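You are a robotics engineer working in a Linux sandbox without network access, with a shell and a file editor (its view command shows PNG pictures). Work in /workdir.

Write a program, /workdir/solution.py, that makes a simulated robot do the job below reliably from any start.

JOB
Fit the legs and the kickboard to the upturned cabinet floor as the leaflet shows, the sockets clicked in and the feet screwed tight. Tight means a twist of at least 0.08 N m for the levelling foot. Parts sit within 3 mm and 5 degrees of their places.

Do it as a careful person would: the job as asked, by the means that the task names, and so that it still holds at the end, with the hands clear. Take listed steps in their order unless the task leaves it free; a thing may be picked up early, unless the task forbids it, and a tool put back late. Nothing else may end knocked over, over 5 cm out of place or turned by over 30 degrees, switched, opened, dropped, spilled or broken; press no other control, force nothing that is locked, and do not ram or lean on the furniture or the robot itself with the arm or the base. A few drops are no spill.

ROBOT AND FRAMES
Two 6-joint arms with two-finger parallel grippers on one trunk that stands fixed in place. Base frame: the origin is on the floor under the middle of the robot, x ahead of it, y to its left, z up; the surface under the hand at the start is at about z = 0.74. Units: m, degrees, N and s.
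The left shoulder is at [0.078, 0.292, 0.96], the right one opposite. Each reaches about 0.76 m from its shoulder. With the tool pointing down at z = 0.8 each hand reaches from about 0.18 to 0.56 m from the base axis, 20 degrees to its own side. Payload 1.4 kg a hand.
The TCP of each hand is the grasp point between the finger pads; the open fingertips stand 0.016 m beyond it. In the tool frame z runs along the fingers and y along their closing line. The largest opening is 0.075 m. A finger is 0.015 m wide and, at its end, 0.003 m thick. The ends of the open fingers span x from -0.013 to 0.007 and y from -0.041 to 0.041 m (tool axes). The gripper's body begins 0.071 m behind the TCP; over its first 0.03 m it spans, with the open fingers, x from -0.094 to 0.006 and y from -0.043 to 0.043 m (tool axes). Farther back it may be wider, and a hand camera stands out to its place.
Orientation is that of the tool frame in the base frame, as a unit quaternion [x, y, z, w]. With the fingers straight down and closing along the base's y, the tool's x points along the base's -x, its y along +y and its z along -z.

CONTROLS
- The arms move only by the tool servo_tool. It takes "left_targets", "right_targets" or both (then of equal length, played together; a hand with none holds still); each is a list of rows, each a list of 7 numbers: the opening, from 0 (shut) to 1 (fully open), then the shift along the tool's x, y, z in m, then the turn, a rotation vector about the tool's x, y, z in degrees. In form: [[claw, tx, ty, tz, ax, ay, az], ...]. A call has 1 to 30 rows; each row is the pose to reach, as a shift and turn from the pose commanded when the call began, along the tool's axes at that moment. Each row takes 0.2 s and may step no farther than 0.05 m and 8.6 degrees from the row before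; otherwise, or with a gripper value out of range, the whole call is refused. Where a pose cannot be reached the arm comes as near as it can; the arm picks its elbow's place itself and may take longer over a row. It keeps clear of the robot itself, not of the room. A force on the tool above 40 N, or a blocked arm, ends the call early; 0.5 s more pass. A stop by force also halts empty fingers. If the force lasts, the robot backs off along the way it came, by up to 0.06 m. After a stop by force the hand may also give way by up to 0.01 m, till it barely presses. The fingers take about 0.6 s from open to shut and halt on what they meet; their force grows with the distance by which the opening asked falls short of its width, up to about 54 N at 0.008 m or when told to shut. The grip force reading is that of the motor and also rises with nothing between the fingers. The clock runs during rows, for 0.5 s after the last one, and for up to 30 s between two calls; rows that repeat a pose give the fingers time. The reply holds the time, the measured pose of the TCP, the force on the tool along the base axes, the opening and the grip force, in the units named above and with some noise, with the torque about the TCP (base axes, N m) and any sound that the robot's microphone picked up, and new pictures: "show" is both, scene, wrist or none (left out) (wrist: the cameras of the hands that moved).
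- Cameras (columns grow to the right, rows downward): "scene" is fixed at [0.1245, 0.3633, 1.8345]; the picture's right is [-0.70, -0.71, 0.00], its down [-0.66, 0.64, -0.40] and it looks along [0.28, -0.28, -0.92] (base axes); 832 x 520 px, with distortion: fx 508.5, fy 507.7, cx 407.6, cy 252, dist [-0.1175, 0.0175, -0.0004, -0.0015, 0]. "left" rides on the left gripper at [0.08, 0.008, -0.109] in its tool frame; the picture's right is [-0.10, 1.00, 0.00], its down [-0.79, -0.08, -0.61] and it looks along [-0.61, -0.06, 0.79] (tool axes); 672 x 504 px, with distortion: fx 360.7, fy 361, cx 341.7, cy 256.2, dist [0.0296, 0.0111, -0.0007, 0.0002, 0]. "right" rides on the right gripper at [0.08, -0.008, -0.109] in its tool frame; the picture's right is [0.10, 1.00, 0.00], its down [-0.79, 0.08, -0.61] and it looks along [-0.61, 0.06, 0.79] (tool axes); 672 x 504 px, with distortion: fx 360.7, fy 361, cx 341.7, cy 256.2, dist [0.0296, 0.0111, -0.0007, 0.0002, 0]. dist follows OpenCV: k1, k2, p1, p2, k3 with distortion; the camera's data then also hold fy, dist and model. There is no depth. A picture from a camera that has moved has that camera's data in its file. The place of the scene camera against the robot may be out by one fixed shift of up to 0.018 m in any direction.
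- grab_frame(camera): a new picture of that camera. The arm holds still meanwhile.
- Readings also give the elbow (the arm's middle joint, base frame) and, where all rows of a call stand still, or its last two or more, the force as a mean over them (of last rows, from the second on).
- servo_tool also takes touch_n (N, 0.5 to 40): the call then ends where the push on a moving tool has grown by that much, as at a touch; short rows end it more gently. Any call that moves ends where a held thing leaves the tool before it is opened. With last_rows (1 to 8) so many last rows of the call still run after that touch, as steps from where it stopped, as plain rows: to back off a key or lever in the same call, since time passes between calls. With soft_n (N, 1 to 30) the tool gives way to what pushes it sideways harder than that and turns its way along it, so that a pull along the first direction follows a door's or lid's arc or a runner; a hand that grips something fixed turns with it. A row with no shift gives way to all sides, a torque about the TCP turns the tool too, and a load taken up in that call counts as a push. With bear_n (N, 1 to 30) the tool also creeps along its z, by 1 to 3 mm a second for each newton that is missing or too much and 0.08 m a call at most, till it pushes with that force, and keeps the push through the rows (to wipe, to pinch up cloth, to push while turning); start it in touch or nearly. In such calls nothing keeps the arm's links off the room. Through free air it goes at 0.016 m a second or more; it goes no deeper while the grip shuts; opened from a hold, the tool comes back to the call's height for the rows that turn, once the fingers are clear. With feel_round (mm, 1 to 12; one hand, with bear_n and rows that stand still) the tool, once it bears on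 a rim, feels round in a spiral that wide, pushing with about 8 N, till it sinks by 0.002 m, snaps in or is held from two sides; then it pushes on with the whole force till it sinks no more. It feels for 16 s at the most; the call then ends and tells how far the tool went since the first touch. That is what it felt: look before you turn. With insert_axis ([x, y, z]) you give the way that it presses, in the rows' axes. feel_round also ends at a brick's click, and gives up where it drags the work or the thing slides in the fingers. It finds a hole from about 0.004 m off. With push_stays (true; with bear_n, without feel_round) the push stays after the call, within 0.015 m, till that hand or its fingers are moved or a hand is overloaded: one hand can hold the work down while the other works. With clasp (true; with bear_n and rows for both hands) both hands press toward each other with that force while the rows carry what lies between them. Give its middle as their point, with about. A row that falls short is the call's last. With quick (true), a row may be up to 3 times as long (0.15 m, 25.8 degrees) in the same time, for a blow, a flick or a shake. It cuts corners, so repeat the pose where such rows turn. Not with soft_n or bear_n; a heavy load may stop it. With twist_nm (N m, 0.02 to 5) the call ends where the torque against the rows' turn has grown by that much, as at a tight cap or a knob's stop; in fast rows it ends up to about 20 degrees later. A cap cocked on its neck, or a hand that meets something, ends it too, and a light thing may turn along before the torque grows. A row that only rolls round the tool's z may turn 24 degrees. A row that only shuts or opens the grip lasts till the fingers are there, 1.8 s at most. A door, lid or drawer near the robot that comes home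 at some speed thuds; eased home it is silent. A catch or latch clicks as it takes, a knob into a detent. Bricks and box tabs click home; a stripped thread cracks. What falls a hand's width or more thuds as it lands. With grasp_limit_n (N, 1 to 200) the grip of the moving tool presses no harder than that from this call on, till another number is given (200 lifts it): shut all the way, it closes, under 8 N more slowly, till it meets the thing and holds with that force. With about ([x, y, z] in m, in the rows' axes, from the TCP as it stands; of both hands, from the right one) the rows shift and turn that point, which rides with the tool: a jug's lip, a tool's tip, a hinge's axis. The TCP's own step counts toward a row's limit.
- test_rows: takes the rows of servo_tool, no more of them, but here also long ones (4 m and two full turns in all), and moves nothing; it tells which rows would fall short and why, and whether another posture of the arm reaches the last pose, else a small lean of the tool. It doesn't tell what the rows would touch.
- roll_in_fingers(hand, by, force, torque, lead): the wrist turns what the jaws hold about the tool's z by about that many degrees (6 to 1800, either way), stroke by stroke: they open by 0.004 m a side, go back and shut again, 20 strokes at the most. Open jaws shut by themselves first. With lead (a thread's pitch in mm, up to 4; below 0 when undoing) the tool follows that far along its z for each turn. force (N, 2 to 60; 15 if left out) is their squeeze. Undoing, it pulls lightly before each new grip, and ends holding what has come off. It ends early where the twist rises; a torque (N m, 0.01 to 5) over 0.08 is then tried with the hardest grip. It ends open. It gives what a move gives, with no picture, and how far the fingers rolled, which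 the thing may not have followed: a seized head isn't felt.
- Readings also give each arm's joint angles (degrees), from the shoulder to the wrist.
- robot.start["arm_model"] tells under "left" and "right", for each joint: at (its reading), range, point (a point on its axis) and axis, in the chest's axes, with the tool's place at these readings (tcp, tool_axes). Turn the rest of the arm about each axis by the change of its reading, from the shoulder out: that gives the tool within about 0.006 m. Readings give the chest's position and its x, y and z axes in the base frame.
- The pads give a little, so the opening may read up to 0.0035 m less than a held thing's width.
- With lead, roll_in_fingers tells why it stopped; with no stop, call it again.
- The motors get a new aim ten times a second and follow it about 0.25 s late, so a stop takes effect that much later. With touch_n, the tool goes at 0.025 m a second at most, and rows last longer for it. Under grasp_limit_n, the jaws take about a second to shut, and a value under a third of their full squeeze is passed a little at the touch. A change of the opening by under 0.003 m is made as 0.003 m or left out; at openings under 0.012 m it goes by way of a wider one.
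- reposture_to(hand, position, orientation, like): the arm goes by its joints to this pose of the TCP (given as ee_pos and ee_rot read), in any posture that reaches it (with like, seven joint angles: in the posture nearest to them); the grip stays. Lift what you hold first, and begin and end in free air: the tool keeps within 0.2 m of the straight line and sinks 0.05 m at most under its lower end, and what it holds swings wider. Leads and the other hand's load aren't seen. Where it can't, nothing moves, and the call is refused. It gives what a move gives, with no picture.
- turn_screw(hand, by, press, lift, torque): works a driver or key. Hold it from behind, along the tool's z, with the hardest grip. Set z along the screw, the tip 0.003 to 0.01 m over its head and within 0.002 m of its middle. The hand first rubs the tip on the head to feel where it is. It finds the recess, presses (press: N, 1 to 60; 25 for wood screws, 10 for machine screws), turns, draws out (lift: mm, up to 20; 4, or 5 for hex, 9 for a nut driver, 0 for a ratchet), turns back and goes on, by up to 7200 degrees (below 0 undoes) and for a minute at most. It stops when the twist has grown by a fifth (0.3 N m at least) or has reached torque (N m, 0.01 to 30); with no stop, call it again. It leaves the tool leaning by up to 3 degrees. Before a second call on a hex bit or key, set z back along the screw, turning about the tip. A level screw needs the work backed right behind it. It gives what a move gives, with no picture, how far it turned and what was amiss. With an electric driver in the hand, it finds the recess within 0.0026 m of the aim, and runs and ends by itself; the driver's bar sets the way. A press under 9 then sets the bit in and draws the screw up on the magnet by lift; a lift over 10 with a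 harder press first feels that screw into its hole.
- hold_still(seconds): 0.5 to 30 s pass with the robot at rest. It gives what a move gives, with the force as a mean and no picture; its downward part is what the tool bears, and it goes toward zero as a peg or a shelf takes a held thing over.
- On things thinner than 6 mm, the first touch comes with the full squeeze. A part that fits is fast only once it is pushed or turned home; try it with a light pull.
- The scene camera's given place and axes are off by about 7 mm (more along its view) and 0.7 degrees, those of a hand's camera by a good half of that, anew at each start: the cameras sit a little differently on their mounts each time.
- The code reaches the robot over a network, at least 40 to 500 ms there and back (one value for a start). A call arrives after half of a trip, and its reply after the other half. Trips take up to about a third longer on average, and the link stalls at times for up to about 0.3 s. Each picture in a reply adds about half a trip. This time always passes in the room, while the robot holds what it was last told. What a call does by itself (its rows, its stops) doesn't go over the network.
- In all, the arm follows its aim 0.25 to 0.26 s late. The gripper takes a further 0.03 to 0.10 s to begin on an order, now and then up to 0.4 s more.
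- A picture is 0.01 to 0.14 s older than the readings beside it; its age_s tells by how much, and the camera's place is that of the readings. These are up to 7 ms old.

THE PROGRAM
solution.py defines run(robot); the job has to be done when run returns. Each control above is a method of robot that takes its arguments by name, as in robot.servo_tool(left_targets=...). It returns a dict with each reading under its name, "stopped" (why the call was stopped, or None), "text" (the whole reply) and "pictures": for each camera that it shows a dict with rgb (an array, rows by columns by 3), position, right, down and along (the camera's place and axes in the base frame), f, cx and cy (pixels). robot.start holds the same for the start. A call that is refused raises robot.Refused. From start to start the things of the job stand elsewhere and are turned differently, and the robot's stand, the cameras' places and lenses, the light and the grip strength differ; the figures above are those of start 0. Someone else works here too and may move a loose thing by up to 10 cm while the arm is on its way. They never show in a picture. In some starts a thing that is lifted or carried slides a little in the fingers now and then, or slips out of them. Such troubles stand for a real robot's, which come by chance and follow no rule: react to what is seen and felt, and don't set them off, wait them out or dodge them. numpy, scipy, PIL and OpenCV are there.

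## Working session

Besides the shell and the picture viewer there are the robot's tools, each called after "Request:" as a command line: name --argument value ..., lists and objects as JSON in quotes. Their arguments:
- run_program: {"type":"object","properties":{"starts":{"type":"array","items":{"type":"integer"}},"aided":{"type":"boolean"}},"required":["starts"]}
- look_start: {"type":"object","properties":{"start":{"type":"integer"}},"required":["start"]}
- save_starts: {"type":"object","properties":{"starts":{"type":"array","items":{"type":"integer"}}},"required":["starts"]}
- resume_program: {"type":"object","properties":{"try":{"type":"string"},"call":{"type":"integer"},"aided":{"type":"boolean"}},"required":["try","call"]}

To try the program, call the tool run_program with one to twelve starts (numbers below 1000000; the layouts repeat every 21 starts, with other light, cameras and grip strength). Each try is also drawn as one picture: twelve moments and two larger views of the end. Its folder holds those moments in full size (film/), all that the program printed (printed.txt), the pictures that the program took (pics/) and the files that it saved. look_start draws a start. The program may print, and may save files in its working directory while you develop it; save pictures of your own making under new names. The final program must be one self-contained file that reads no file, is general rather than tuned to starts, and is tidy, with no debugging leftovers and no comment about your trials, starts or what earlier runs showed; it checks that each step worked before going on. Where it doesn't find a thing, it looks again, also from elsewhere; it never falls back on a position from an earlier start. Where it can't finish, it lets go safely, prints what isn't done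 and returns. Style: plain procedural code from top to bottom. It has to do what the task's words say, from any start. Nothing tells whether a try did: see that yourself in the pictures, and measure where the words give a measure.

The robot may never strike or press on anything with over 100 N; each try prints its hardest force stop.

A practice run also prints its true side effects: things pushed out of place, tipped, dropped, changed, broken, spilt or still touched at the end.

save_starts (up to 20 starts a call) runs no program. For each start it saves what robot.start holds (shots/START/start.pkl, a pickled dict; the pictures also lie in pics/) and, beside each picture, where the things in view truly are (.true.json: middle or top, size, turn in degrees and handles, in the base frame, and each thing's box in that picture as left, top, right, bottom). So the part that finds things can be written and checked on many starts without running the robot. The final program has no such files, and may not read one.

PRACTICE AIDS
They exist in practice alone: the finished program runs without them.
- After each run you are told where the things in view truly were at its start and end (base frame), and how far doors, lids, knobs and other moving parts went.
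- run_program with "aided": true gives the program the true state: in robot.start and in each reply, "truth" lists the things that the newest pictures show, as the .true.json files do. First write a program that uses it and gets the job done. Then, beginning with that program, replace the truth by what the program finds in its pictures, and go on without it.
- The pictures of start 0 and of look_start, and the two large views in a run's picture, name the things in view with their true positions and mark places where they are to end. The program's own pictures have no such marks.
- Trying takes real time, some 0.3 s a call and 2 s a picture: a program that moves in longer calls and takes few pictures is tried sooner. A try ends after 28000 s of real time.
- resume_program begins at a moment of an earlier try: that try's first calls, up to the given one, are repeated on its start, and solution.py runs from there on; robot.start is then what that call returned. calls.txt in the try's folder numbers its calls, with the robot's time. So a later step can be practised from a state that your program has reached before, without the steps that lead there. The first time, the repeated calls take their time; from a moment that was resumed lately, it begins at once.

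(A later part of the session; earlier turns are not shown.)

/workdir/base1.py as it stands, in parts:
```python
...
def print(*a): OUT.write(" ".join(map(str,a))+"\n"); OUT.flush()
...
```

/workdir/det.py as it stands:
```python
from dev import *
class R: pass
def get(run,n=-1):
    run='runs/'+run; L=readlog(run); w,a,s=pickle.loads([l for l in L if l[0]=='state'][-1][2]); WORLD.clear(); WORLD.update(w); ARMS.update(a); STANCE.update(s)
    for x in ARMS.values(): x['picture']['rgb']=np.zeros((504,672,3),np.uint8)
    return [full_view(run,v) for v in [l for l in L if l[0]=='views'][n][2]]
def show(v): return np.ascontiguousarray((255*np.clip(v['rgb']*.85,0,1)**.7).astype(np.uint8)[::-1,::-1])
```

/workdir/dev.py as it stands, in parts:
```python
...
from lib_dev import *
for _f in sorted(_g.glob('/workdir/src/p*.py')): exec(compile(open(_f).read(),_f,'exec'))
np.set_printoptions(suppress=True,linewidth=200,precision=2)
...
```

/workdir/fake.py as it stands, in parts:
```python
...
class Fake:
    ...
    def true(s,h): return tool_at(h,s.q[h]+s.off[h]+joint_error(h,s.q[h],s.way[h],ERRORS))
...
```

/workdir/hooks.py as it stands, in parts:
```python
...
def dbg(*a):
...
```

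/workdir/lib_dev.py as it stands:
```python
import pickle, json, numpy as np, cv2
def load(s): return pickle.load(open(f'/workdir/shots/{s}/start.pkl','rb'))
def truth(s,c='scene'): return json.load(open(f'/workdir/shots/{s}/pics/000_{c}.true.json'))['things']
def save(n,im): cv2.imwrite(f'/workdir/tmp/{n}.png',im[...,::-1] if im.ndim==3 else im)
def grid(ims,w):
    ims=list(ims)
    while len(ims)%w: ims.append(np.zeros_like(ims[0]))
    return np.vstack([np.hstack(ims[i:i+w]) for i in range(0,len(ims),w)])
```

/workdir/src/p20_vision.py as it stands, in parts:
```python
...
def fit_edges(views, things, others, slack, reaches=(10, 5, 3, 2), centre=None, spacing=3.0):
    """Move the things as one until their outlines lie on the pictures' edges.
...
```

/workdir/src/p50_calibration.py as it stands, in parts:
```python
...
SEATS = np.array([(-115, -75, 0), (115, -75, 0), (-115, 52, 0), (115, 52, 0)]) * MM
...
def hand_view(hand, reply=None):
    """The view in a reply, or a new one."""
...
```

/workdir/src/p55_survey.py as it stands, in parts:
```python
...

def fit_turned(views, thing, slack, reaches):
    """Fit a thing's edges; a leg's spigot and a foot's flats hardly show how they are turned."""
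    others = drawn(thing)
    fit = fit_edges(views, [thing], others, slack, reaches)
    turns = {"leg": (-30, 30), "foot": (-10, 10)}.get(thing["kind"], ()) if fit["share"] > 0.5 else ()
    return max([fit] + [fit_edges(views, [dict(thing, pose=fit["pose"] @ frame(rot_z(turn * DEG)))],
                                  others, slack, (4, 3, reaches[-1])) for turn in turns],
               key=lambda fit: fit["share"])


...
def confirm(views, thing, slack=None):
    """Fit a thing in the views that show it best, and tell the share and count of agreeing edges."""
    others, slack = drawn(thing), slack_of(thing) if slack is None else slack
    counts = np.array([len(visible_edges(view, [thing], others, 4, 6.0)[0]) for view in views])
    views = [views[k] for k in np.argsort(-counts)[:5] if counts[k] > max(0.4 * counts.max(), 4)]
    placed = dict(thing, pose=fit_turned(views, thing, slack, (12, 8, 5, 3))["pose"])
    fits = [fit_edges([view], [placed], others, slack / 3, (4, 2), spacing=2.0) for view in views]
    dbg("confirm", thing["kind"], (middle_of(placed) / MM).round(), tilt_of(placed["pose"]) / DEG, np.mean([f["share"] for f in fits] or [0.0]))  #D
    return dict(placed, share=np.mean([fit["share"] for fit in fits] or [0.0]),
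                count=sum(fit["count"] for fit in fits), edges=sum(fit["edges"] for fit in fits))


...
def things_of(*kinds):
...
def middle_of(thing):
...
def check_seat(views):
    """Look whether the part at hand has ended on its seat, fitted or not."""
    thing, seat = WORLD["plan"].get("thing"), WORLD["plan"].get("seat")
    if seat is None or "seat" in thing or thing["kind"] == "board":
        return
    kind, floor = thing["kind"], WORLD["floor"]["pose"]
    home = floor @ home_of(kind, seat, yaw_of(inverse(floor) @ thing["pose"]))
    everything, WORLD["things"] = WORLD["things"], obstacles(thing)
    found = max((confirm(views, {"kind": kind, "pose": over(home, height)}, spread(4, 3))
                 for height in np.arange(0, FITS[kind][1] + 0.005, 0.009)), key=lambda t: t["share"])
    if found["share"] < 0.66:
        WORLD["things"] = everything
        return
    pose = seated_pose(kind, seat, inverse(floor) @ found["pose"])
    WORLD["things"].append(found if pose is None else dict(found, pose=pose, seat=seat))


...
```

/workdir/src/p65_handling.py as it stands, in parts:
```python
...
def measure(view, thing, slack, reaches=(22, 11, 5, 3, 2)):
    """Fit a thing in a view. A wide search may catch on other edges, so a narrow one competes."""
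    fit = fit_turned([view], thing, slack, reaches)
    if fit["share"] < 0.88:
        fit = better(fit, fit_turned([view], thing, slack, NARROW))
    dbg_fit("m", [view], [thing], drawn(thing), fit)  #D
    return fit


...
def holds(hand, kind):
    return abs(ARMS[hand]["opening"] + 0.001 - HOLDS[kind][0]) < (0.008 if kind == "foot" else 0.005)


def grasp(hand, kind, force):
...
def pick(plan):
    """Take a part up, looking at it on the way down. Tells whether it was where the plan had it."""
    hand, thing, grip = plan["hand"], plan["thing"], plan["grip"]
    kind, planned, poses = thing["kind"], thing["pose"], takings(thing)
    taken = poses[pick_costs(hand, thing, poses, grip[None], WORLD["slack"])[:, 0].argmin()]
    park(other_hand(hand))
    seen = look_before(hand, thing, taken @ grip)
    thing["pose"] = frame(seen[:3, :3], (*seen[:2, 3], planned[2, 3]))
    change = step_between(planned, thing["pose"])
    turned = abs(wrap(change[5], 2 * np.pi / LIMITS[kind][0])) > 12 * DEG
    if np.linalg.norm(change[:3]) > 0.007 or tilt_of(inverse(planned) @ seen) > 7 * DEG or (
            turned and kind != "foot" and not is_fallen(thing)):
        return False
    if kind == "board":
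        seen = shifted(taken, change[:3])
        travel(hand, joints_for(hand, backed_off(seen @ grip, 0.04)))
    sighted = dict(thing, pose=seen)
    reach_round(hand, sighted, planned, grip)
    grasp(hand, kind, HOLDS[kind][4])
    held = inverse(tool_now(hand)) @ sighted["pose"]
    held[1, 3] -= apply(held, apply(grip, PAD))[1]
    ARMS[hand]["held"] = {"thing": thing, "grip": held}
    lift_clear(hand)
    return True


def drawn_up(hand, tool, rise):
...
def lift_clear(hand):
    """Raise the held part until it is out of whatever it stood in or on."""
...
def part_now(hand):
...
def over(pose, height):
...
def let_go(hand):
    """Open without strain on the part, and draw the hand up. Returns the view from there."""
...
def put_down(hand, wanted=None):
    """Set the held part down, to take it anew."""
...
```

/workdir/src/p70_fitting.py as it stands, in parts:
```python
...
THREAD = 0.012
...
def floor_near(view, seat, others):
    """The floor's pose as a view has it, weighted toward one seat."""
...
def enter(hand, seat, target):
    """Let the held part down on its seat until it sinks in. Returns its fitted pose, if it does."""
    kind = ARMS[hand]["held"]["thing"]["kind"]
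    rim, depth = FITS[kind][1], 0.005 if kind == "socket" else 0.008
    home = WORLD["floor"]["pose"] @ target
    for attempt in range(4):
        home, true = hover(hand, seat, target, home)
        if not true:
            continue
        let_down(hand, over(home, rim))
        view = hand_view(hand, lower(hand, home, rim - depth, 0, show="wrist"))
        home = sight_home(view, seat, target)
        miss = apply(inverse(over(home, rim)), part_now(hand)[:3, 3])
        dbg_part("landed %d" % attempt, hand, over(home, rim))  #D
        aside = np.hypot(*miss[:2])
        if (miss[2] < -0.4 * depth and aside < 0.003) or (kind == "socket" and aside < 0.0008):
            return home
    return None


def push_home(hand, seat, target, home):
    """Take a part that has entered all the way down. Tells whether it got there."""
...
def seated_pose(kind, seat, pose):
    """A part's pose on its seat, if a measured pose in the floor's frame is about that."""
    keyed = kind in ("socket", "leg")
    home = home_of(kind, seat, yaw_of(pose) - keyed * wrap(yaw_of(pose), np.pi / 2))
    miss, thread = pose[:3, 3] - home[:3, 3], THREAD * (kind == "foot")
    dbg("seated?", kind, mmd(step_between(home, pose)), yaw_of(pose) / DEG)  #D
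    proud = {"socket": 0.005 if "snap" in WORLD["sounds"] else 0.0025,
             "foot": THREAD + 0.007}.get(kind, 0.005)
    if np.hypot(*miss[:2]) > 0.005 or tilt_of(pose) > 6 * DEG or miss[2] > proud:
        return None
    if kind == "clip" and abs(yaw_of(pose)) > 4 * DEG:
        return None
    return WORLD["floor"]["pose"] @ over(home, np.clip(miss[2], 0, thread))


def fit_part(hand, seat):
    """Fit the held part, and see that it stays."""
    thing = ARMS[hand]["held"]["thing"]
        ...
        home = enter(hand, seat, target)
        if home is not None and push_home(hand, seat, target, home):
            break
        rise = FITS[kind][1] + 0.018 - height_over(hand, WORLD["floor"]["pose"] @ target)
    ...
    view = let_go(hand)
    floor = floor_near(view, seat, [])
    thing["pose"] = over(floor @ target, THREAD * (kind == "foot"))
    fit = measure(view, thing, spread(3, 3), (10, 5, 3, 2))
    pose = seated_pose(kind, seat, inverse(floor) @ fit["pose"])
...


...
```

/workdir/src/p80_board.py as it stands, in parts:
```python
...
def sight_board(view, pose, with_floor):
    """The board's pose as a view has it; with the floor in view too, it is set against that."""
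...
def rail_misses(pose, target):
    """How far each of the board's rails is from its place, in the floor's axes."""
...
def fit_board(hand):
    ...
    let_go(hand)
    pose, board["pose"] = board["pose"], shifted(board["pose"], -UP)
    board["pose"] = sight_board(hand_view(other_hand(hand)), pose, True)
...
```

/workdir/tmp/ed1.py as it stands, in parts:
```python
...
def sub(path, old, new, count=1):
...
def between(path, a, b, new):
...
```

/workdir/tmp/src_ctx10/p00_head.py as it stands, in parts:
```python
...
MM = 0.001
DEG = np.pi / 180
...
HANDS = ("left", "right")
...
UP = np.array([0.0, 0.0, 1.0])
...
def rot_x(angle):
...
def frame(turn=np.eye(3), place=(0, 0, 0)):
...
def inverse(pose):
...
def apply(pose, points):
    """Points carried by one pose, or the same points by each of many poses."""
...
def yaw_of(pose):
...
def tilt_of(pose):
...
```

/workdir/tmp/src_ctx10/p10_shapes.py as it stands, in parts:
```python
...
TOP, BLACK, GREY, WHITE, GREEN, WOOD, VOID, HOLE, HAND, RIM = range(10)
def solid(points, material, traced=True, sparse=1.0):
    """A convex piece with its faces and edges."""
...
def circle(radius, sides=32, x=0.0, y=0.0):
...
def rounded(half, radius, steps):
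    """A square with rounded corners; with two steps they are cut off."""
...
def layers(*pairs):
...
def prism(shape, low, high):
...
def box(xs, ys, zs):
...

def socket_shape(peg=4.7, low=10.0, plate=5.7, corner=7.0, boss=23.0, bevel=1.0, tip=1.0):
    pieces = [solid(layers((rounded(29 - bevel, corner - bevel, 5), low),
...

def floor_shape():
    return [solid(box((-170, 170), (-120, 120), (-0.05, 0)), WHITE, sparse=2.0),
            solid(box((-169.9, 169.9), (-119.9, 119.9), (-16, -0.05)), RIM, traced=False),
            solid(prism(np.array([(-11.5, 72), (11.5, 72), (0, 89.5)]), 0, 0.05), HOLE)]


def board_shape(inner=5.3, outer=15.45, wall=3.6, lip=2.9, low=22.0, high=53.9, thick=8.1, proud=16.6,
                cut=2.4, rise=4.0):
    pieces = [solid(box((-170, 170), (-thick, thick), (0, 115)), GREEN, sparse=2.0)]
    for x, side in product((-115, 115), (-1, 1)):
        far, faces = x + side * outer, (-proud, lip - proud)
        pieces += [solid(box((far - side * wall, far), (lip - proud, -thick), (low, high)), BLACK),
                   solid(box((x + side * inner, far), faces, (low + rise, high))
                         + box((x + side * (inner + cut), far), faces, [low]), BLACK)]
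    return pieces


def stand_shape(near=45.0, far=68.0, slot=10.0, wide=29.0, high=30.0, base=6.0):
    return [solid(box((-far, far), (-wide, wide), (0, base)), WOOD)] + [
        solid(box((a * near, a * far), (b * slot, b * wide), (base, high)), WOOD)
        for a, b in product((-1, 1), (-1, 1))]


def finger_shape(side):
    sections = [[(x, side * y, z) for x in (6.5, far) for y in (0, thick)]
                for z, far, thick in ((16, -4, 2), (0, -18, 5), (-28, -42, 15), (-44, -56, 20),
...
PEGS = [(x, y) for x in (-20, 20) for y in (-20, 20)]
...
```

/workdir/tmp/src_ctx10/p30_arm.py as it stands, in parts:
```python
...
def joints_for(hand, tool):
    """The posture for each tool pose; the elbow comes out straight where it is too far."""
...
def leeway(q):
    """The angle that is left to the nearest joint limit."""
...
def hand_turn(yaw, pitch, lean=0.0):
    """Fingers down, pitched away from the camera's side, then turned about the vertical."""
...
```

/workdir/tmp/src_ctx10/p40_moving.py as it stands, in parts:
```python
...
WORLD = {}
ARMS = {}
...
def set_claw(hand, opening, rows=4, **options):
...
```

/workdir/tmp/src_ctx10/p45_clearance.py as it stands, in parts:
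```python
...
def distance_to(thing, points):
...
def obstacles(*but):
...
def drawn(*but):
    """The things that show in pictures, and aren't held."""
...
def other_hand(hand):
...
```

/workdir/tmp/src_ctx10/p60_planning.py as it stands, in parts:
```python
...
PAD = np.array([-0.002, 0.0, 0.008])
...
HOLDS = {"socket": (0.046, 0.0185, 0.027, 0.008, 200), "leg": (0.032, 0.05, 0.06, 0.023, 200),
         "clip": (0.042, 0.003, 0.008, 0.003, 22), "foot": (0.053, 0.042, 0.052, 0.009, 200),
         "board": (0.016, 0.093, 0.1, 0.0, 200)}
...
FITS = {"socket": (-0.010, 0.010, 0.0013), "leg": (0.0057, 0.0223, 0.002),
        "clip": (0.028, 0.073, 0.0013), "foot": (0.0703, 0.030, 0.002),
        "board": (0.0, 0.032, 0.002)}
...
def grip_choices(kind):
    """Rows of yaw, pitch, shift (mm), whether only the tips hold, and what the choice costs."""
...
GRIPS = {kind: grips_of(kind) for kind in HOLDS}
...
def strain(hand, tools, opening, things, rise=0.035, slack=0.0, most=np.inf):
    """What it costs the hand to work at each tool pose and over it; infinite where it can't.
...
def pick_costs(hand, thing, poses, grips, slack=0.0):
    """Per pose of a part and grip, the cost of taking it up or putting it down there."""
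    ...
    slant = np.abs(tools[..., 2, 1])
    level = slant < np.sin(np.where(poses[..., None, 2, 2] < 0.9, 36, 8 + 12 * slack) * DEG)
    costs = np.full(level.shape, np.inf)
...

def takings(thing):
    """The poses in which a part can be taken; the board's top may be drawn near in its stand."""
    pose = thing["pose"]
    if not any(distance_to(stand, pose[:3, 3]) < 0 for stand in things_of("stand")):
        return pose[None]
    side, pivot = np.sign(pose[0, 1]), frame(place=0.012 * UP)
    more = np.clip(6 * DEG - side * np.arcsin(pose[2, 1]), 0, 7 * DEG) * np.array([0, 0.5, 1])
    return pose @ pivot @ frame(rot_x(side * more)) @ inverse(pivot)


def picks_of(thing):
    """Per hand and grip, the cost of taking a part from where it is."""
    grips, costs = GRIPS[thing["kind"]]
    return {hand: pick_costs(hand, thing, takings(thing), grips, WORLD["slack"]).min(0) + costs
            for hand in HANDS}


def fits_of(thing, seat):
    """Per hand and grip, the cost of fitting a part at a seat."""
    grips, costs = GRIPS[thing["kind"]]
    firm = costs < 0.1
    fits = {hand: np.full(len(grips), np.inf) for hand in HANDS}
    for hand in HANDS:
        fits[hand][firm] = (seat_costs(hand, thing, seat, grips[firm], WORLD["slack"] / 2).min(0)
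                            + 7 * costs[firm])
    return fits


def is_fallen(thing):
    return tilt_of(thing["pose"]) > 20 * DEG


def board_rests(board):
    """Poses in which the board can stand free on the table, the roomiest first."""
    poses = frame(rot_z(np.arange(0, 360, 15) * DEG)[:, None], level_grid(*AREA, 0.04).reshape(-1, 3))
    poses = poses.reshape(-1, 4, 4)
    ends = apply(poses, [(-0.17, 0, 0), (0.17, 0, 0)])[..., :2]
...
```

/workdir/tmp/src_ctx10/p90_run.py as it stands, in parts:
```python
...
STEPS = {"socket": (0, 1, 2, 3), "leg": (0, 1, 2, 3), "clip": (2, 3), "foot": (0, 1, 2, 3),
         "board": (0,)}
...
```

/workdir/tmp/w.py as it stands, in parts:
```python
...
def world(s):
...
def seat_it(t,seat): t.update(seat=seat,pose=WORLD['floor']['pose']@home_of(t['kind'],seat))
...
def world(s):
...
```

View /workdir/tmp/a.png

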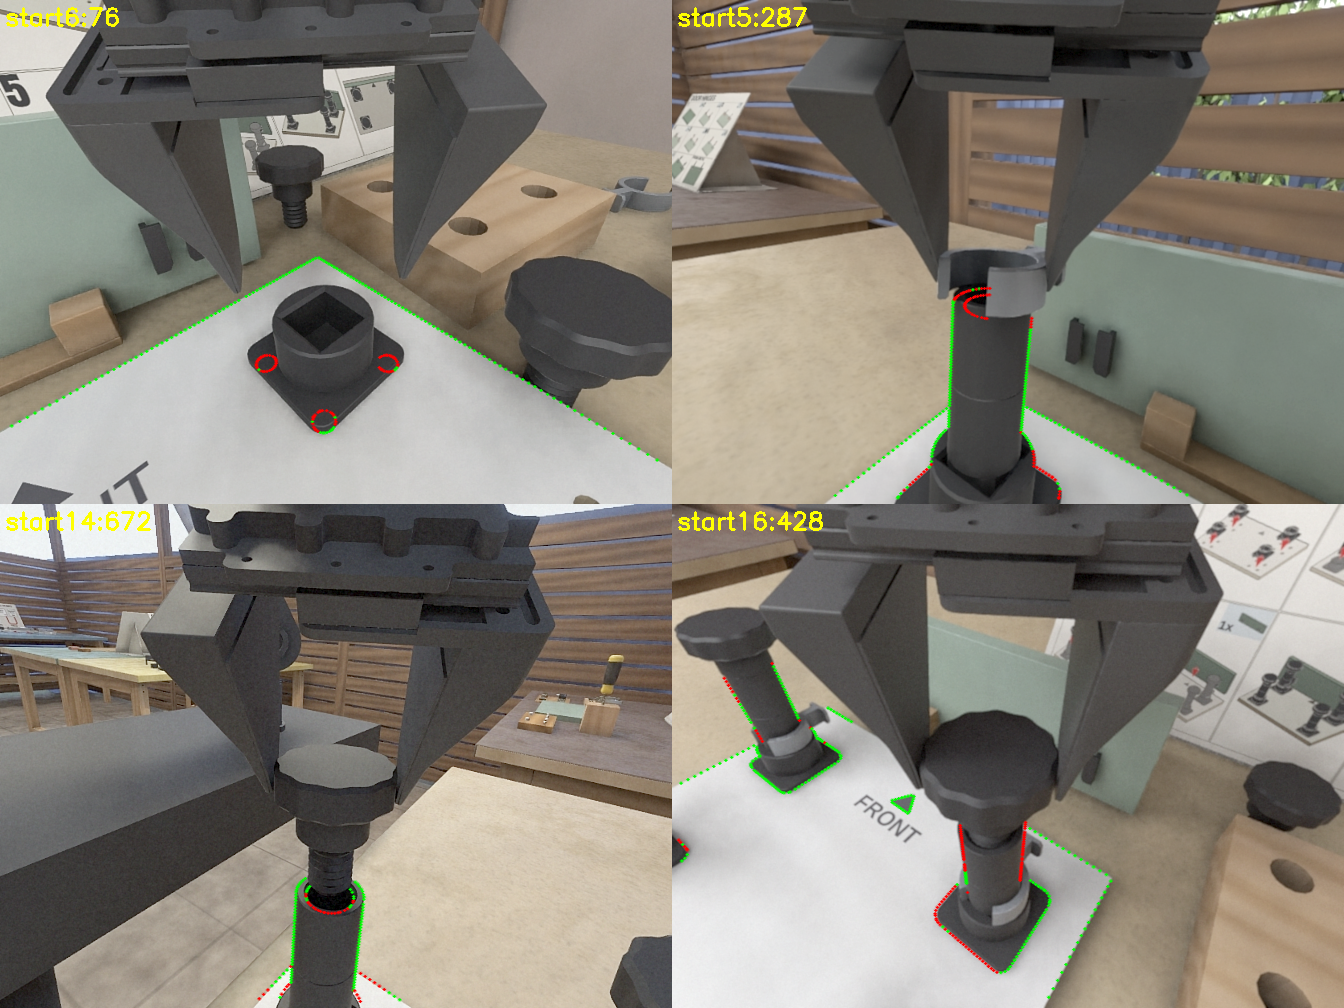

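```bash
cd /workdir/tmp && cat > e.py <<'E'
from ed1 import *
S='/workdir/src/'
sub(S+'p70_fitting.py','''        aside = np.hypot(*miss[:2])
        if (miss[2] < -0.4 * depth and aside < 0.003) or (kind == "socket" and aside < 0.0008):
            return home
''','''        allowed = (0.01 if miss[2] < -0.007 else 0.003 if miss[2] < -0.4 * depth
                   else 0.0008 * (kind == "socket"))
        if np.hypot(*miss[:2]) < allowed:
            return home
''')
sub(S+'p70_fitting.py','''def fit_part(hand, seat):''','''def on_thread(hand):
    """Whether the hand holds a foot that is in its leg, and would lift the leg with it."""
    starts = apply(WORLD["floor"]["pose"], SEATS + (FITS["foot"][0] + THREAD) * UP)
    return (ARMS[hand]["held"]["thing"]["kind"] == "foot"
            and np.linalg.norm(starts - part_now(hand)[:3, 3], axis=1).min() < 0.009)


def fit_part(hand, seat):''')
sub(S+'p70_fitting.py','''        if home is not None and push_home(hand, seat, target, home):
''','''        if (home is not None and push_home(hand, seat, target, home)) or on_thread(hand):
''')
sub(S+'p70_fitting.py','''    floor = floor_near(view, seat, [])
    thing["pose"] = over(floor @ target, THREAD * (kind == "foot"))
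''','''    target = over(target, THREAD * (kind == "foot"))
    thing["pose"] = WORLD["floor"]["pose"] @ target
    floor = floor_near(view, seat, [])
    thing["pose"] = floor @ target
''')
sub(S+'p70_fitting.py','''    if kind == "clip" and abs(yaw_of(pose)) > 4 * DEG:
''','''    if abs(yaw_of(pose)) > {"clip": 4, "board": 1.4}.get(kind, 180) * DEG:
''')
sub(S+'p90_run.py','''    try:
        lift_clear(hand)
        put_down(hand)
''','''    try:
        if on_thread(hand):
            let_go(hand)
        else:
            lift_clear(hand)
            put_down(hand)
''')
between(S+'p80_board.py','''    pose, board["pose"] = board["pose"], shifted''',None,'''    board["pose"] = sight_board(hand_view(other_hand(hand)), board["pose"], True)
    dbg("board", (rail_misses(board["pose"], target) / MM).round(1).tolist())  #D
    if seated_pose("board", 0, inverse(WORLD["floor"]["pose"]) @ board["pose"]) is None:
        raise RuntimeError("the board hasn't stayed in its place")
    board["seat"] = 0


''')
sub(S+'p55_survey.py','''    if seat is None or "seat" in thing or thing["kind"] == "board":''','''    if seat is None or "seat" in thing:''')
sub(S+'p55_survey.py','''def fit_turned(views''','''def surroundings(thing):
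    """The things that show round a thing; one of its kind in about its place is the thing itself."""
    middle = middle_of(thing)
    return [t for t in drawn(thing)
            if t["kind"] != thing["kind"] or np.linalg.norm(middle_of(t) - middle) > 0.02]


def fit_turned(views''')
sub(S+'p55_survey.py','''    others = drawn(thing)
    fit = fit_edges(views, [thing]''','''    others = surroundings(thing)
    fit = fit_edges(views, [thing]''')
sub(S+'p55_survey.py','''    others, slack = drawn(thing), slack_of''','''    others, slack = surroundings(thing), slack_of''')
sub(S+'p65_handling.py','[thing], drawn(thing), fit)  #D','[thing], surroundings(thing), fit)  #D')
between(S+'p10_shapes.py','def socket_shape(','def floor_shape(','''def socket_shape():
    """A plate with a round boss, on four pegs."""
    edge, side = rounded(28, 6, 5), rounded(29, 7, 5)
    pegs = [solid(layers((circle(3.7, 12, x, y), 0), (circle(4.7, 12, x, y), 1.5),
                         (circle(4.7, 12, x, y), 11)), BLACK) for x, y in PEGS]
    return [solid(layers((edge, 10), (side, 11), (side, 14.7), (edge, 15.7)), BLACK),
            solid(layers((circle(23), 14.7), (circle(23), 37), (circle(22), 38)), BLACK)] + pegs


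def leg_shape():
    """A square spigot, a tube, and the mouth of its bore."""
    spigot = rounded(13, 4, 2)
    return [solid(layers((rounded(12.5, 4, 2), 0), (spigot, 0.5), (spigot, 23)), BLACK),
            solid(layers((circle(16), 22), (circle(16), 94.6), (circle(15.6), 95)), BLACK),
            solid(prism(circle(11.3), 93.65, 93.7), VOID)]


def foot_shape():
    """A threaded stem, a collar, and a knob with twelve flats."""
    knob = circle(27.1, 12)
    return [solid(layers((circle(7, 24), 0), (circle(10.5, 24), 3.5), (circle(10.5, 24), 31)), BLACK),
            solid(prism(circle(16.8), 30, 49.3), BLACK),
            solid(layers((circle(26.1, 12), 48.3), (knob, 49.3), (knob, 62), (circle(25.1, 12), 64)),
                  BLACK)]


def clip_shape():
    """An open ring with a neck and a T-shaped head along y."""
    angles = (np.linspace(34.7, 325.3, 19) - 90) * DEG
    ways = np.c_[np.cos(angles), np.sin(angles)]
    ring = [solid(prism(np.vstack([ways[i:i + 2] * 16.7, ways[i:i + 2] * 21]), 0, 15.3), GREY)
            for i in range(18)]
    head = (35.1, 38.1)
    return ring + [solid(box((-3.8, 3.8), (17.7, 36.1), (0, 15.3)), GREY),
                   solid(box((-8.3, 8.3), head, [0]) + box((-10.7, 10.7), head, (2.4, 12.7))
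                         + box((-8.5, 8.5), head, [15.3]), GREY)]


''')
between(S+'p10_shapes.py','def floor_shape(','def finger_shape(','''def floor_shape():
    """The top face, the rim, and the printed arrow that points to the front."""
    return [solid(box((-170, 170), (-120, 120), (-0.05, 0)), WHITE, sparse=2.0),
            solid(box((-169.9, 169.9), (-119.9, 119.9), (-16, -0.05)), RIM, traced=False),
            solid(prism(np.array([(-11.5, 72), (11.5, 72), (0, 89.5)]), 0, 0.05), HOLE)]


def board_shape():
    """The board, with a pair of lipped rails for each clip."""
    pieces, lip = [solid(box((-170, 170), (-8.1, 8.1), (0, 115)), GREEN, sparse=2.0)], (-16.6, -13.7)
    for x, side in product((-115, 115), (-1, 1)):
        far = x + side * 15.45
        pieces += [solid(box((far - side * 3.6, far), (-13.7, -8.1), (22, 53.9)), BLACK),
                   solid(box((x + side * 5.3, far), lip, (26, 53.9))
                         + box((x + side * 7.7, far), lip, [22]), BLACK)]
    return pieces


def stand_shape():
    return [solid(box((-68, 68), (-29, 29), (0, 6)), WOOD)] + [
        solid(box((a * 45, a * 68), (b * 10, b * 29), (6, 30)), WOOD)
        for a, b in product((-1, 1), (-1, 1))]


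''')
E
python3 e.py && cat > chk.py <<'E'
import glob,numpy as np
def load(d):
    g={}
    for f in sorted(glob.glob(d+'/p[01]*.py')): exec(open(f).read(),g)
    return g['SHAPES']
a,b=load('/workdir/src'),load('/workdir/tmp/src_ctx10')
for k in a: print(k,len(a[k])==len(b[k]),max(np.abs(np.sort(x['points'],0)-np.sort(y['points'],0)).max() for x,y in zip(a[k],b[k]))<1e-9,end='; ')
E
python3 chk.py; cat pl.py
```

```text
socket True True; leg True True; foot True True; clip True True; floor True True; board True True; stand True True; block True True; leaflet True True; trunk True True; holes True True; finger+ True True; finger- True True; palm True True; link True True; from w import *
for s in map(int,sys.argv[1:]):
    world(s); t0=time.time(); out=''; WORLD['slack']=0.
    for kind in STEPS:
        for k in range(12):
            seats=free_seats(kind); loose=[t for t in things_of(kind) if 'seat' not in t]
            if not seats or not loose: break
            try: p=next_move(kind,seats)
            except RuntimeError:
                out+=' !!%s%s'%(kind,[(middle_of(t)[:2]/MM).round().tolist() for t in loose])
                for t,x in zip(loose,seats): seat_it(t,x)
                break
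            t=p['thing']; T=t['pose']@p['grip']; G=GRIPS[t['kind']]; c=G[1][np.abs(G[0]-p['grip']).sum((1,2)).argmin()]
            out+=' %s%s%s/%.0f%s%s'%(t['kind'][0],p['hand'][0].upper(),p['seat'] if p['seat'] is not None else '_' if p['pose'][2,2]>.9 else '~',slant(T),'' if not c else '*%.0f'%(100*c),'' if not WORLD['slack'] else '(S%.1f)'%WORLD['slack'])
            if p['seat'] is None: t['pose']=p['pose']
            else: seat_it(t,p['seat'])
            if t['kind']=='board' and p['seat'] is None: out+=str((p['pose'][:2,3]/MM).round())+'%.0f'%(yaw_of(p['pose'])/DEG)
    print(s,'%.0fs'%(time.time()-t0),out,flush=True)
```

```bash
cd /workdir/tmp && export OMP_NUM_THREADS=1 OPENBLAS_NUM_THREADS=1 && cat w.py | head -30; cat > l7.py <<'E'
from w import *
world(7); WORLD['slack']=1.
for kind in ('socket','leg','clip','foot'):
    for t,x in zip(things_of(kind),STEPS[kind]): seat_it(t,x)
for t in WORLD['things']:
    if 'seat' not in t: print(t['kind'],(t['pose'][:3,3]/MM).round(),'yaw %.0f tilt %.1f'%(yaw_of(t['pose'])/DEG,tilt_of(t['pose'])/DEG))
b=things_of('board')[0]
rows=np.array(grip_choices('board'))
for hand in HANDS:
  for lean in (0,10,20,25,30,40):
    best=[]
    for yaw,pitch,shift in product((0,180),range(-90,91,6),range(-160,161,20)):
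      for sg in (1,-1):
        turn=hand_turn(yaw*DEG,pitch*DEG); turn=rot_x(sg*lean*DEG)@turn
        g=frame(turn,(MM*shift,0,.103))@frame(place=-PAD)
        best.append((yaw,pitch,shift,sg,b['pose']@g))
    T=np.array([x[4] for x in best]); q=joints_for(hand,T); lw=leeway(q)
    c=strain(hand,T,.045,obstacles(b),slack=1.)
    k=np.argsort(c)[:2]
    print(hand,lean,(lw>-2*DEG).sum(),np.isfinite(c).sum(),[(best[i][:4],round(c[i],2),(q[i]/DEG).round().tolist()) for i in k if np.isfinite(c[i])])
E
python3 l7.py
```

```text
import sys,time; sys.path.insert(0,'/workdir')
from det import *
import dev
dev.dbg=lambda *a:None
def world(s):
    w,a,st=pickle.load(open('/workdir/tmp/world%d.pkl'%s,'rb')); WORLD.clear(); WORLD.update(w); ARMS.update(a); STANCE.update(st)
    for x in ARMS.values(): x['picture']['rgb']=np.zeros((504,672,3),np.uint8)
def seat_it(t,seat): t.update(seat=seat,pose=WORLD['floor']['pose']@home_of(t['kind'],seat))
def slant(T): return np.arccos(-T[2,2])/DEG
_w=world
def world(s):
    _w(s); WORLD.setdefault('failed',[]); WORLD['known']=True
    WORLD['ground']=ConvexHull(np.vstack([apply(t["pose"], corners(t["kind"])) for t in WORLD["things"]])[:,:2]).equations
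floor [458.  68. 756.] yaw -89 tilt 0.0
block [ 587. -237.  741.] yaw -1 tilt 0.1
board [661.  73. 745.] yaw -91 tilt 0.1
stand [661.  73. 740.] yaw -91 tilt 0.0
leaflet [ 835. -110.  740.] yaw 80 tilt 0.0
left 0 0 0 []
left 10 3 1 [((0, 90, 0, 1), np.float64(1.0), [5.0, 91.0, 30.0, -34.0, 4.0, -6.0])]
left 20 49 14 [((0, 84, 40, 1), np.float64(0.49), [10.0, 81.0, 37.0, -2.0, 12.0, -45.0]), ((0, 84, 20, 1), np.float64(0.49), [8.0, 81.0, 38.0, 3.0, 10.0, -50.0])]
left 25 227 177 [((0, 18, -160, 1), np.float64(0.28), [6.0, 60.0, 48.0, 46.0, 74.0, -85.0]), ((0, 24, -160, 1), np.float64(0.28), [4.0, 60.0, 49.0, 46.0, 67.0, -87.0])]
left 30 340 305 [((0, 12, -100, 1), np.float64(0.24), [14.0, 58.0, 55.0, 36.0, 85.0, -78.0]), ((0, 12, -120, 1), np.float64(0.24), [12.0, 56.0, 57.0, 35.0, 84.0, -80.0])]
left 40 487 464 [((0, 6, -20, 1), np.float64(0.3), [25.0, 59.0, 57.0, 25.0, 99.0, -71.0]), ((0, 0, -40, 1), np.float64(0.3), [25.0, 60.0, 55.0, 27.0, 105.0, -71.0])]
right 0 6 0 []
right 10 10 0 []
right 20 44 25 [((180, 72, 140, 1), np.float64(0.47), [8.0, 74.0, 40.0, 25.0, 23.0, -67.0]), ((180, 72, 120, 1), np.float64(0.47), [10.0, 75.0, 39.0, 22.0, 24.0, -63.0])]
right 25 105 84 [((180, 48, 160, 1), np.float64(0.33), [12.0, 63.0, 50.0, 31.0, 48.0, -74.0]), ((180, 54, 160, 1), np.float64(0.33), [10.0, 64.0, 51.0, 29.0, 42.0, -74.0])]
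right 30 160 139 [((180, 30, 160, 1), np.float64(0.27), [18.0, 59.0, 55.0, 30.0, 70.0, -73.0]), ((180, 36, 160, 1), np.float64(0.28), [16.0, 58.0, 58.0, 26.0, 63.0, -74.0])]
right 40 248 230 [((180, 6, 160, 1), np.float64(0.3), [26.0, 60.0, 56.0, 26.0, 101.0, -69.0]), ((180, 12, 140, 1), np.float64(0.3), [26.0, 60.0, 57.0, 23.0, 96.0, -69.0])]
```

View /workdir/shots/7/pics/000_scene.png

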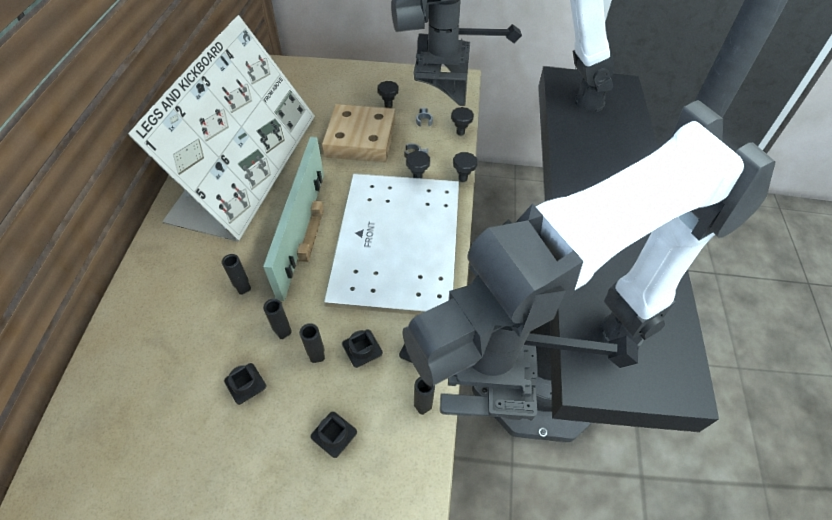

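```bash
cd /workdir/tmp && export OMP_NUM_THREADS=1 OPENBLAS_NUM_THREADS=1 && cat > l7.py <<'E'
from w import *
world(7); WORLD['slack']=0.
for kind in ('socket','leg','clip','foot'):
    for t,x in zip(things_of(kind),STEPS[kind]): seat_it(t,x)
b=things_of('board')[0]
G,C=GRIPS['board']; pads=apply(G,PAD); fits=fits_of(b,0)
pitch=np.arctan2(G[:,0,2],-G[:,2,2])/DEG
for hand in HANDS:
  print(hand,'fit ok',np.isfinite(fits[hand]).sum(), 'near middle',[(int(pitch[i]),int(pads[i,0]/MM),round(float(fits[hand][i]),2)) for i in np.argsort(np.where(abs(pads[:,0])<.021,fits[hand],9))[:4]])
  for extra in (10,15,20,24,28,32):
    P=takings(b)[-1]; piv=frame(place=.1*UP); side=np.sign(b['pose'][0,1])
    P=P@piv@frame(rot_x(side*extra*DEG))@inverse(piv)
    T=P@G; q=joints_for(hand,T)
    c=np.where(abs(pads[:,0])<.021,strain(hand,T,.045,obstacles(b),slack=0.),np.inf)
    k=np.argsort(c)[:1]; k2=np.argsort(c+fits[hand])[:1]
    print('  ',extra,np.isfinite(c).sum(),[(int(pitch[i]),int(pads[i,0]/MM),round(float(c[i]),2),round(float(fits[hand][i]),2),(q[i]/DEG).round().tolist()) for i in [*k,*k2] if np.isfinite(c[i])])
E
python3 l7.py
```

```text
left fit ok 46 near middle [(45, 0, 0.29), (45, -10, 0.29), (42, -10, 0.32), (45, -20, 0.32)]
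   10 0 []
   15 14 [(45, -20, 0.4, 0.32, [12.0, 66.0, 42.0, 43.0, 50.0, -76.0]), (45, -10, 0.41, 0.29, [13.0, 66.0, 41.0, 42.0, 50.0, -75.0])]
   20 95 [(36, -20, 0.27, 0.42, [15.0, 59.0, 53.0, 34.0, 61.0, -75.0]), (45, -10, 0.29, 0.29, [13.0, 60.0, 55.0, 30.0, 51.0, -75.0])]
   24 131 [(21, -20, 0.25, inf, [20.0, 58.0, 55.0, 33.0, 79.0, -73.0]), (45, -10, 0.31, 0.29, [14.0, 57.0, 63.0, 21.0, 52.0, -76.0])]
   28 154 [(12, -9, 0.27, inf, [24.0, 59.0, 54.0, 31.0, 91.0, -70.0]), (45, -10, 0.32, 0.29, [14.0, 54.0, 70.0, 13.0, 53.0, -76.0])]
   32 165 [(6, 0, 0.29, inf, [27.0, 61.0, 53.0, 29.0, 100.0, -69.0]), (45, -10, 0.34, 0.29, [14.0, 52.0, 76.0, 6.0, 54.0, -77.0])]
right fit ok 1 near middle [(18, -130, inf), (18, -50, inf), (18, -60, inf), (18, -70, inf)]
   10 0 []
   15 0 []
   20 0 []
   24 3 [(-45, 20, 0.49, inf, [27.0, 71.0, 36.0, 26.0, 62.0, -62.0])]
   28 16 [(-45, 20, 0.38, inf, [28.0, 67.0, 47.0, 17.0, 64.0, -64.0])]
   32 33 [(-42, 20, 0.34, inf, [29.0, 64.0, 53.0, 12.0, 69.0, -65.0])]
```

```bash
cd /workdir/tmp && cat > e.py <<'E'
from ed1 import *
S='/workdir/src/'
between(S+'p60_planning.py','def takings(thing):','def fits_of(','''def takings(thing):
    """The poses in which a part can be taken.

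    The board's top may be drawn near in its stand. Where that isn't enough the fingers lean more,
    and the board swings into line with them as it comes out.
    """
    pose = thing["pose"]
    if not any(distance_to(stand, pose[:3, 3]) < 0 for stand in things_of("stand")):
        return pose[None]
    side, low, high = np.sign(pose[0, 1]), frame(place=0.012 * UP), frame(place=0.1 * UP)
    leans = np.clip(6 * DEG - side * np.arcsin(pose[2, 1]), 0, 7 * DEG) * np.array([0, 0.5, 1])
    poses = pose @ low @ frame(rot_x(side * leans)) @ inverse(low)
    swung_out = poses[-1] @ high @ frame(rot_x(side * np.array([12, 18]) * DEG)) @ inverse(high)
    return np.concatenate([poses, swung_out]) if WORLD["slack"] else poses


def is_askew(thing, poses):
    """Whether the fingers meet a part askew if they take it as in these poses."""
    return poses[..., :3, 2] @ thing["pose"][:3, 2] < np.cos(10 * DEG)


def taking_costs(hand, thing, grips):
    """Per way of taking a part and grip, the cost; fingers that are askew have to take its middle."""
    poses = takings(thing)
    costs = pick_costs(hand, thing, poses, grips, WORLD["slack"])
    costs[is_askew(thing, poses)[:, None] & (np.abs(apply(grips, PAD)[:, 0]) > 0.021)] = np.inf
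    return costs


def picks_of(thing):
    """Per hand and grip, the cost of taking a part from where it is."""
    grips, costs = GRIPS[thing["kind"]]
    return {hand: taking_costs(hand, thing, grips).min(0) + costs for hand in HANDS}


''')
sub(S+'p60_planning.py','poses[..., None, 2, 2] < 0.9, 36,','poses[..., None, 2, 2] < 0.96, 36,')
sub(S+'p65_handling.py','''    kind, planned, poses = thing["kind"], thing["pose"], takings(thing)
    taken = poses[pick_costs(hand, thing, poses, grip[None], WORLD["slack"])[:, 0].argmin()]
''','''    kind, planned = thing["kind"], thing["pose"]
    taken = takings(thing)[taking_costs(hand, thing, grip[None])[:, 0].argmin()]
    askew = is_askew(thing, taken)
''')
sub(S+'p65_handling.py','''    grasp(hand, kind, HOLDS[kind][4])
    held = inv''','''    grasp(hand, kind, 12 if askew else HOLDS[kind][4])
    held = inv''')
sub(S+'p65_handling.py','''    lift_clear(hand)
    return True
''','''    lift_clear(hand)
    if askew:
        set_claw(hand, 0.0, 6, grasp_limit_n=HOLDS[kind][4])
    return True
''')
sub(S+'p65_handling.py','''    return abs(ARMS[hand]["opening"] + 0.001 - HOLDS[kind][0]) < (0.008 if kind == "foot" else 0.005)
''','''    allowed = {"foot": 0.008, "board": 0.011}.get(kind, 0.005)
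    return abs(ARMS[hand]["opening"] + 0.001 - HOLDS[kind][0]) < allowed
''')
E
python3 e.py; export OMP_NUM_THREADS=1 OPENBLAS_NUM_THREADS=1; python3 pl.py 7 20 4; cd .. && python3 build.py dev && (timeout 500 python3 fake.py 3 2>&1 | tail -5)
```

```text
7 53s  sL_/40 sR3/15 sL2/10 sL1/10 sL0/10 lL_/51*6 lL3/30 lL2/15 lL1/10 lL0/10 cR3/20 cR_/12*6 cL2/12 fR3/20 fL2/25 fR1/10 fL0/10 bL0/45*0(S0.5)
20 56s  sL1/27*6 sL3/10 sL2/20 bL_/48*2(S0.5)[590. 300.]-75 sL_/55 sR0/10 lL1/10 lL_/69*6 lR0/10 lL3/10 lL2/10 cR3/28 cR2/12 fL1/40 fR0/35 fR3/35 fR2/10 bL0/18*1
4 47s  sL0/20 sL1/10 sL2/10 sL3/10 lL0/30 lL1/25 lL2/10 lL3/35 cR2/12 cR_/33*6 cL3/12 fR0/25 fR_/50 fL1/10 fR2/10 fL3/25 bL_/45*0[ 350. -220.]-60 bR0/12
2788 lines
Still running in the background as job /tmp/bash_jobs.1000/a9935ba460f3 (pid 10791).
```

```bash
cd /workdir; J=/tmp/bash_jobs.1000/a9935ba460f3; cat $J/rc 2>/dev/null; tail -5 $J/stdout | cut -c1-200; tail -3 $J/stderr; ps aux | grep -c "fake.py"; ls -t | head -5
```

```text
0
7 53s  sL_/40 sR3/15 sL2/10 sL1/10 sL0/10 lL_/51*6 lL3/30 lL2/15 lL1/10 lL0/10 cR3/20 cR_/12*6 cL2/12 fR3/20 fL2/25 fR1/10 fL0/10 bL0/45*0(S0.5)
20 56s  sL1/27*6 sL3/10 sL2/20 bL_/48*2(S0.5)[590. 300.]-75 sL_/55 sR0/10 lL1/10 lL_/69*6 lR0/10 lL3/10 lL2/10 cR3/28 cR2/12 fL1/40 fR0/35 fR3/35 fR2/10 bL0/18*1
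4 47s  sL0/20 sL1/10 sL2/10 sL3/10 lL0/30 lL1/25 lL2/10 lL3/35 cR2/12 cR_/33*6 cL3/12 fR0/25 fR_/50 fL1/10 fR2/10 fL3/25 bL_/45*0[ 350. -220.]-60 bR0/12
2788 lines
1
tmp
solution.py
dev.py
hooks.py
```

```bash
cd /workdir; grep -n "chdir\|makedirs" fake.py | head -3; f=$(ls -t tmp/*/out.txt 2>/dev/null | head -1); echo $f; grep -c . $f; grep "TROUBLE\|Traceback" $f | head -5 | cut -c1-150; grep PLAN $f | tail -2 | cut -c1-150; free -m | head -2
```

```text
94:        d=f'/workdir/tmp/fake{n}'; os.system(f'rm -rf {d}; mkdir -p {d}'); os.chdir(d)
tmp/fake3/out.txt
859
187 470s TROUBLE the socket doesn't go into its place
287 753s TROUBLE a socket isn't to be found
351 965s TROUBLE a socket isn't to be found
414 1174s TROUBLE a socket isn't to be found
476 1383s TROUBLE a socket isn't to be found
255 684s PLAN socket [354. 116. 775.] tilt 0 left seat 1 slant 10 pad [ 0.  0. 28.] [ 33.  29. 113.  29.  87. -20.]
271 717s PLAN socket [327. 445. 759.] tilt 0 left seat 0 slant 10 pad [ 0.  0. 28.] [-27.  24. 126.  23.  83. -41.]
               total        used        free      shared  buff/cache   available
Mem:            3984         293        3764          13         101        3691
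```

```bash
cd /workdir && grep -n "PLAN\|landed\|seated\|pushed" tmp/fake3/out.txt | head -24 | cut -c1-150; sed -n 1,93p fake.py | grep -n -i "snap\|contact\|block" | head
```

```text
188:87 278s PLAN socket [498. 550. 759.] tilt 0 left seat 2 slant 10 pad [ 0.  0. 28.] [-29.  64.  53.  53.  88. -13.]
204:101 307s landed 0 err 0 -0 -4.3 0.1 0 -0 lag 0.2 1.3 1.1 -1.1 0.4 0.3 F 0 0 0 T 0 0 0
210:105 314s seated? socket [-0.1 -0.6  0.5 -0.1 -0.1 -0.1] 89.9
213:105 314s PLAN socket [396. 335. 759.] tilt 0 left seat 1 slant 10 pad [ 0.  0. 28.] [ -5.  29. 117.  24.  87. -19.]
227:117 343s landed 0 err 0.5 -1.4 -1.8 -0.3 -0.3 -0 lag 0.2 -1.3 1 -1 -0.9 0.3 F 0 0 0 T 0 0 0
234:121 349s landed 1 err 0.8 -1.2 -1.5 -0.3 -0.3 0 lag 0.2 -1.3 1 -1 0.4 0.3 F 0 0 0 T 0 0 0
241:125 356s landed 2 err 0.9 -1.2 -1.3 -0.3 -0.3 0 lag 0.2 -1.3 1.1 -1.1 0.4 0.2 F 0 0 0 T 0 0 0
248:129 363s landed 3 err 1 -1.2 -1.3 -0.3 -0.3 -0.1 lag 0.2 -1.3 1.1 -1.1 0.4 0.4 F 0 0 0 T 0 0 0
256:136 378s landed 0 err 0.6 -1.8 -1.4 -0.4 -0.3 -0 lag 0.1 -1.3 1 -1 -1 0.3 F 0 0 0 T 0 0 0
263:140 385s landed 1 err 1 -1.3 -1.3 -0.4 -0.3 0 lag 0.2 -1.3 1 -1 0.4 0.2 F 0 0 0 T 0 0 0
270:144 392s landed 2 err 1 -1.3 -1.3 -0.4 -0.3 0 lag 0.2 -1.3 1.1 -1.1 0.4 0.3 F 0 0 0 T 0 0 0
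277:148 398s landed 3 err 0.9 -1.2 -1.3 -0.3 -0.3 -0.1 lag 0.2 -1.3 1.1 -1.1 0.4 0.3 F 0 0 0 T 0 0 0
285:155 413s landed 0 err 0.6 -1.8 -1.2 -0.3 -0.3 -0 lag 0.1 -1.3 1.1 -1 -1 0.3 F 0 0 0 T 0 0 0
292:159 420s landed 1 err 0.9 -1.3 -1.2 -0.4 -0.3 0 lag 0.2 -1.3 1 -1.1 0.4 0.3 F 0 0 0 T 0 0 0
299:163 427s landed 2 err 1 -1.3 -1.3 -0.3 -0.3 0 lag 0.2 -1.3 1.1 -1.1 0.4 0.3 F 0 0 0 T 0 0 0
306:167 434s landed 3 err 1 -1.3 -1.3 -0.3 -0.3 -0.1 lag 0.2 -1.3 1 -1 0.5 0.4 F 0 0 0 T 0 0 0
314:174 449s landed 0 err 0.4 -1.8 -1.1 -0.3 -0.3 -0.1 lag 0.1 -1.3 1 -1 -1 0.3 F 0 0 0 T 0 0 0
321:178 455s landed 1 err 1 -1.4 -1.3 -0.3 -0.4 0 lag 0.1 -1.3 1.1 -1.1 0.3 0.2 F 0 0 0 T 0 0 0
328:182 462s landed 2 err 0.9 -1.4 -1 -0.5 -0.3 0 lag 0.2 -1.3 1.1 -1 0.4 0.2 F 0 0 0 T 0 0 0
335:186 469s landed 3 err 1 -1.4 -1.2 -0.3 -0.4 0 lag 0.1 -1.3 1 -1 0.3 0.2 F 0 0 0 T 0 0 0
427:255 684s PLAN socket [354. 116. 775.] tilt 0 left seat 1 slant 10 pad [ 0.  0. 28.] [ 33.  29. 113.  29.  87. -20.]
441:267 710s landed 0 err -0.2 -0.9 -3.5 -0.1 -0.1 -0.1 lag 0.1 -1.3 1 -1 -1 0.3 F 0 0 0 T 0 0 0
447:271 717s seated? socket [-1.7 -2.5  0.3 -0.1  0.1 -0. ] 89.96
450:271 717s PLAN socket [327. 445. 759.] tilt 0 left seat 0 slant 10 pad [ 0.  0. 28.] [-27.  24. 126.  23.  83. -41.]
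69:                if t['kind']=='socket' and low<.75 and low>.741 and not t.get('snapped') and P[2,3]<low-.01: t['snapped']=True; s.heard='snap'
```

```bash
cd /workdir && grep "WORLD" tmp/fake3/out.txt | sed 's/leg\[[^]]*\]//g; s/foot\[[^]]*\]//g; s/clip\[[^]]*\]//g' | tr -s ' ' | cut -c1-220 | head -8; python3 - <<'E'
import json,glob
t=json.load(open(glob.glob('/workdir/shots/3/pics/*scene.true.json')[0]))
t=t if isinstance(t,list) else t.get('things',t)
print([x['centre'] for x in t if 'socket' in x['name']])
E
grep -n " part \|confirm socket" tmp/fake3/out.txt | sed -n 1,60p | awk '$1 ~ /:(6|7|8)[0-9]$/' | cut -c1-90 | head -30
```

```text
52 161s WORLD floor[430, 81, 748] board[613, 81, 803] stand[612, 81, 755] leaflet[680, 105, 872] socket[396, 335, 759] socket[327, 445, 759] socket[498, 550, 759]
70 220s WORLD floor[430, 81, 748] board[613, 81, 803] stand[612, 81, 755] leaflet[680, 105, 872] socket[396, 335, 759] socket[327, 445, 759] socket[498, 550, 759]
87 278s WORLD floor[430, 81, 748] board[613, 81, 803] stand[612, 81, 755] leaflet[680, 105, 872] socket[396, 335, 759] socket[327, 445, 759] socket[498, 550, 759]
222 573s WORLD floor[430, 81, 748] board[612, 81, 803] stand[612, 81, 755] leaflet[680, 105, 872] socket[354, 116, 775] socket[327, 445, 759]
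240 632s WORLD floor[430, 81, 748] board[612, 81, 803] stand[612, 81, 755] leaflet[680, 105, 872] socket[354, 116, 775] socket[327, 445, 759]
255 684s WORLD floor[430, 81, 748] board[612, 81, 803] stand[612, 81, 755] leaflet[680, 105, 872] socket[354, 116, 775] socket[327, 445, 759]
313 840s WORLD floor[430, 81, 748] board[613, 81, 803] stand[612, 81, 755] leaflet[680, 105, 872] 
333 906s WORLD floor[430, 81, 748] board[613, 81, 803] stand[612, 81, 755] leaflet[680, 105, 872] 
[[0.5, 0.549, 0.759], [0.397, 0.334, 0.759], [0.72, 0.25, 0.759], [0.328, 0.445, 0.759]]
151:70 220s part [475. 524. 765.] 0.32
153:70 220s part [471. 550. 760.] 0.31
155:70 220s part [490. 523. 760.] 0.3
156:70 220s part [466. 536. 765.] 0.3
158:70 220s part [390. 307. 765.] 0.29
160:70 220s part [373. 321. 765.] 0.29
179:87 278s part [475. 524. 765.] 0.32
181:87 278s part [471. 550. 760.] 0.31
183:87 278s part [490. 523. 760.] 0.3
184:87 278s part [466. 536. 765.] 0.3
```

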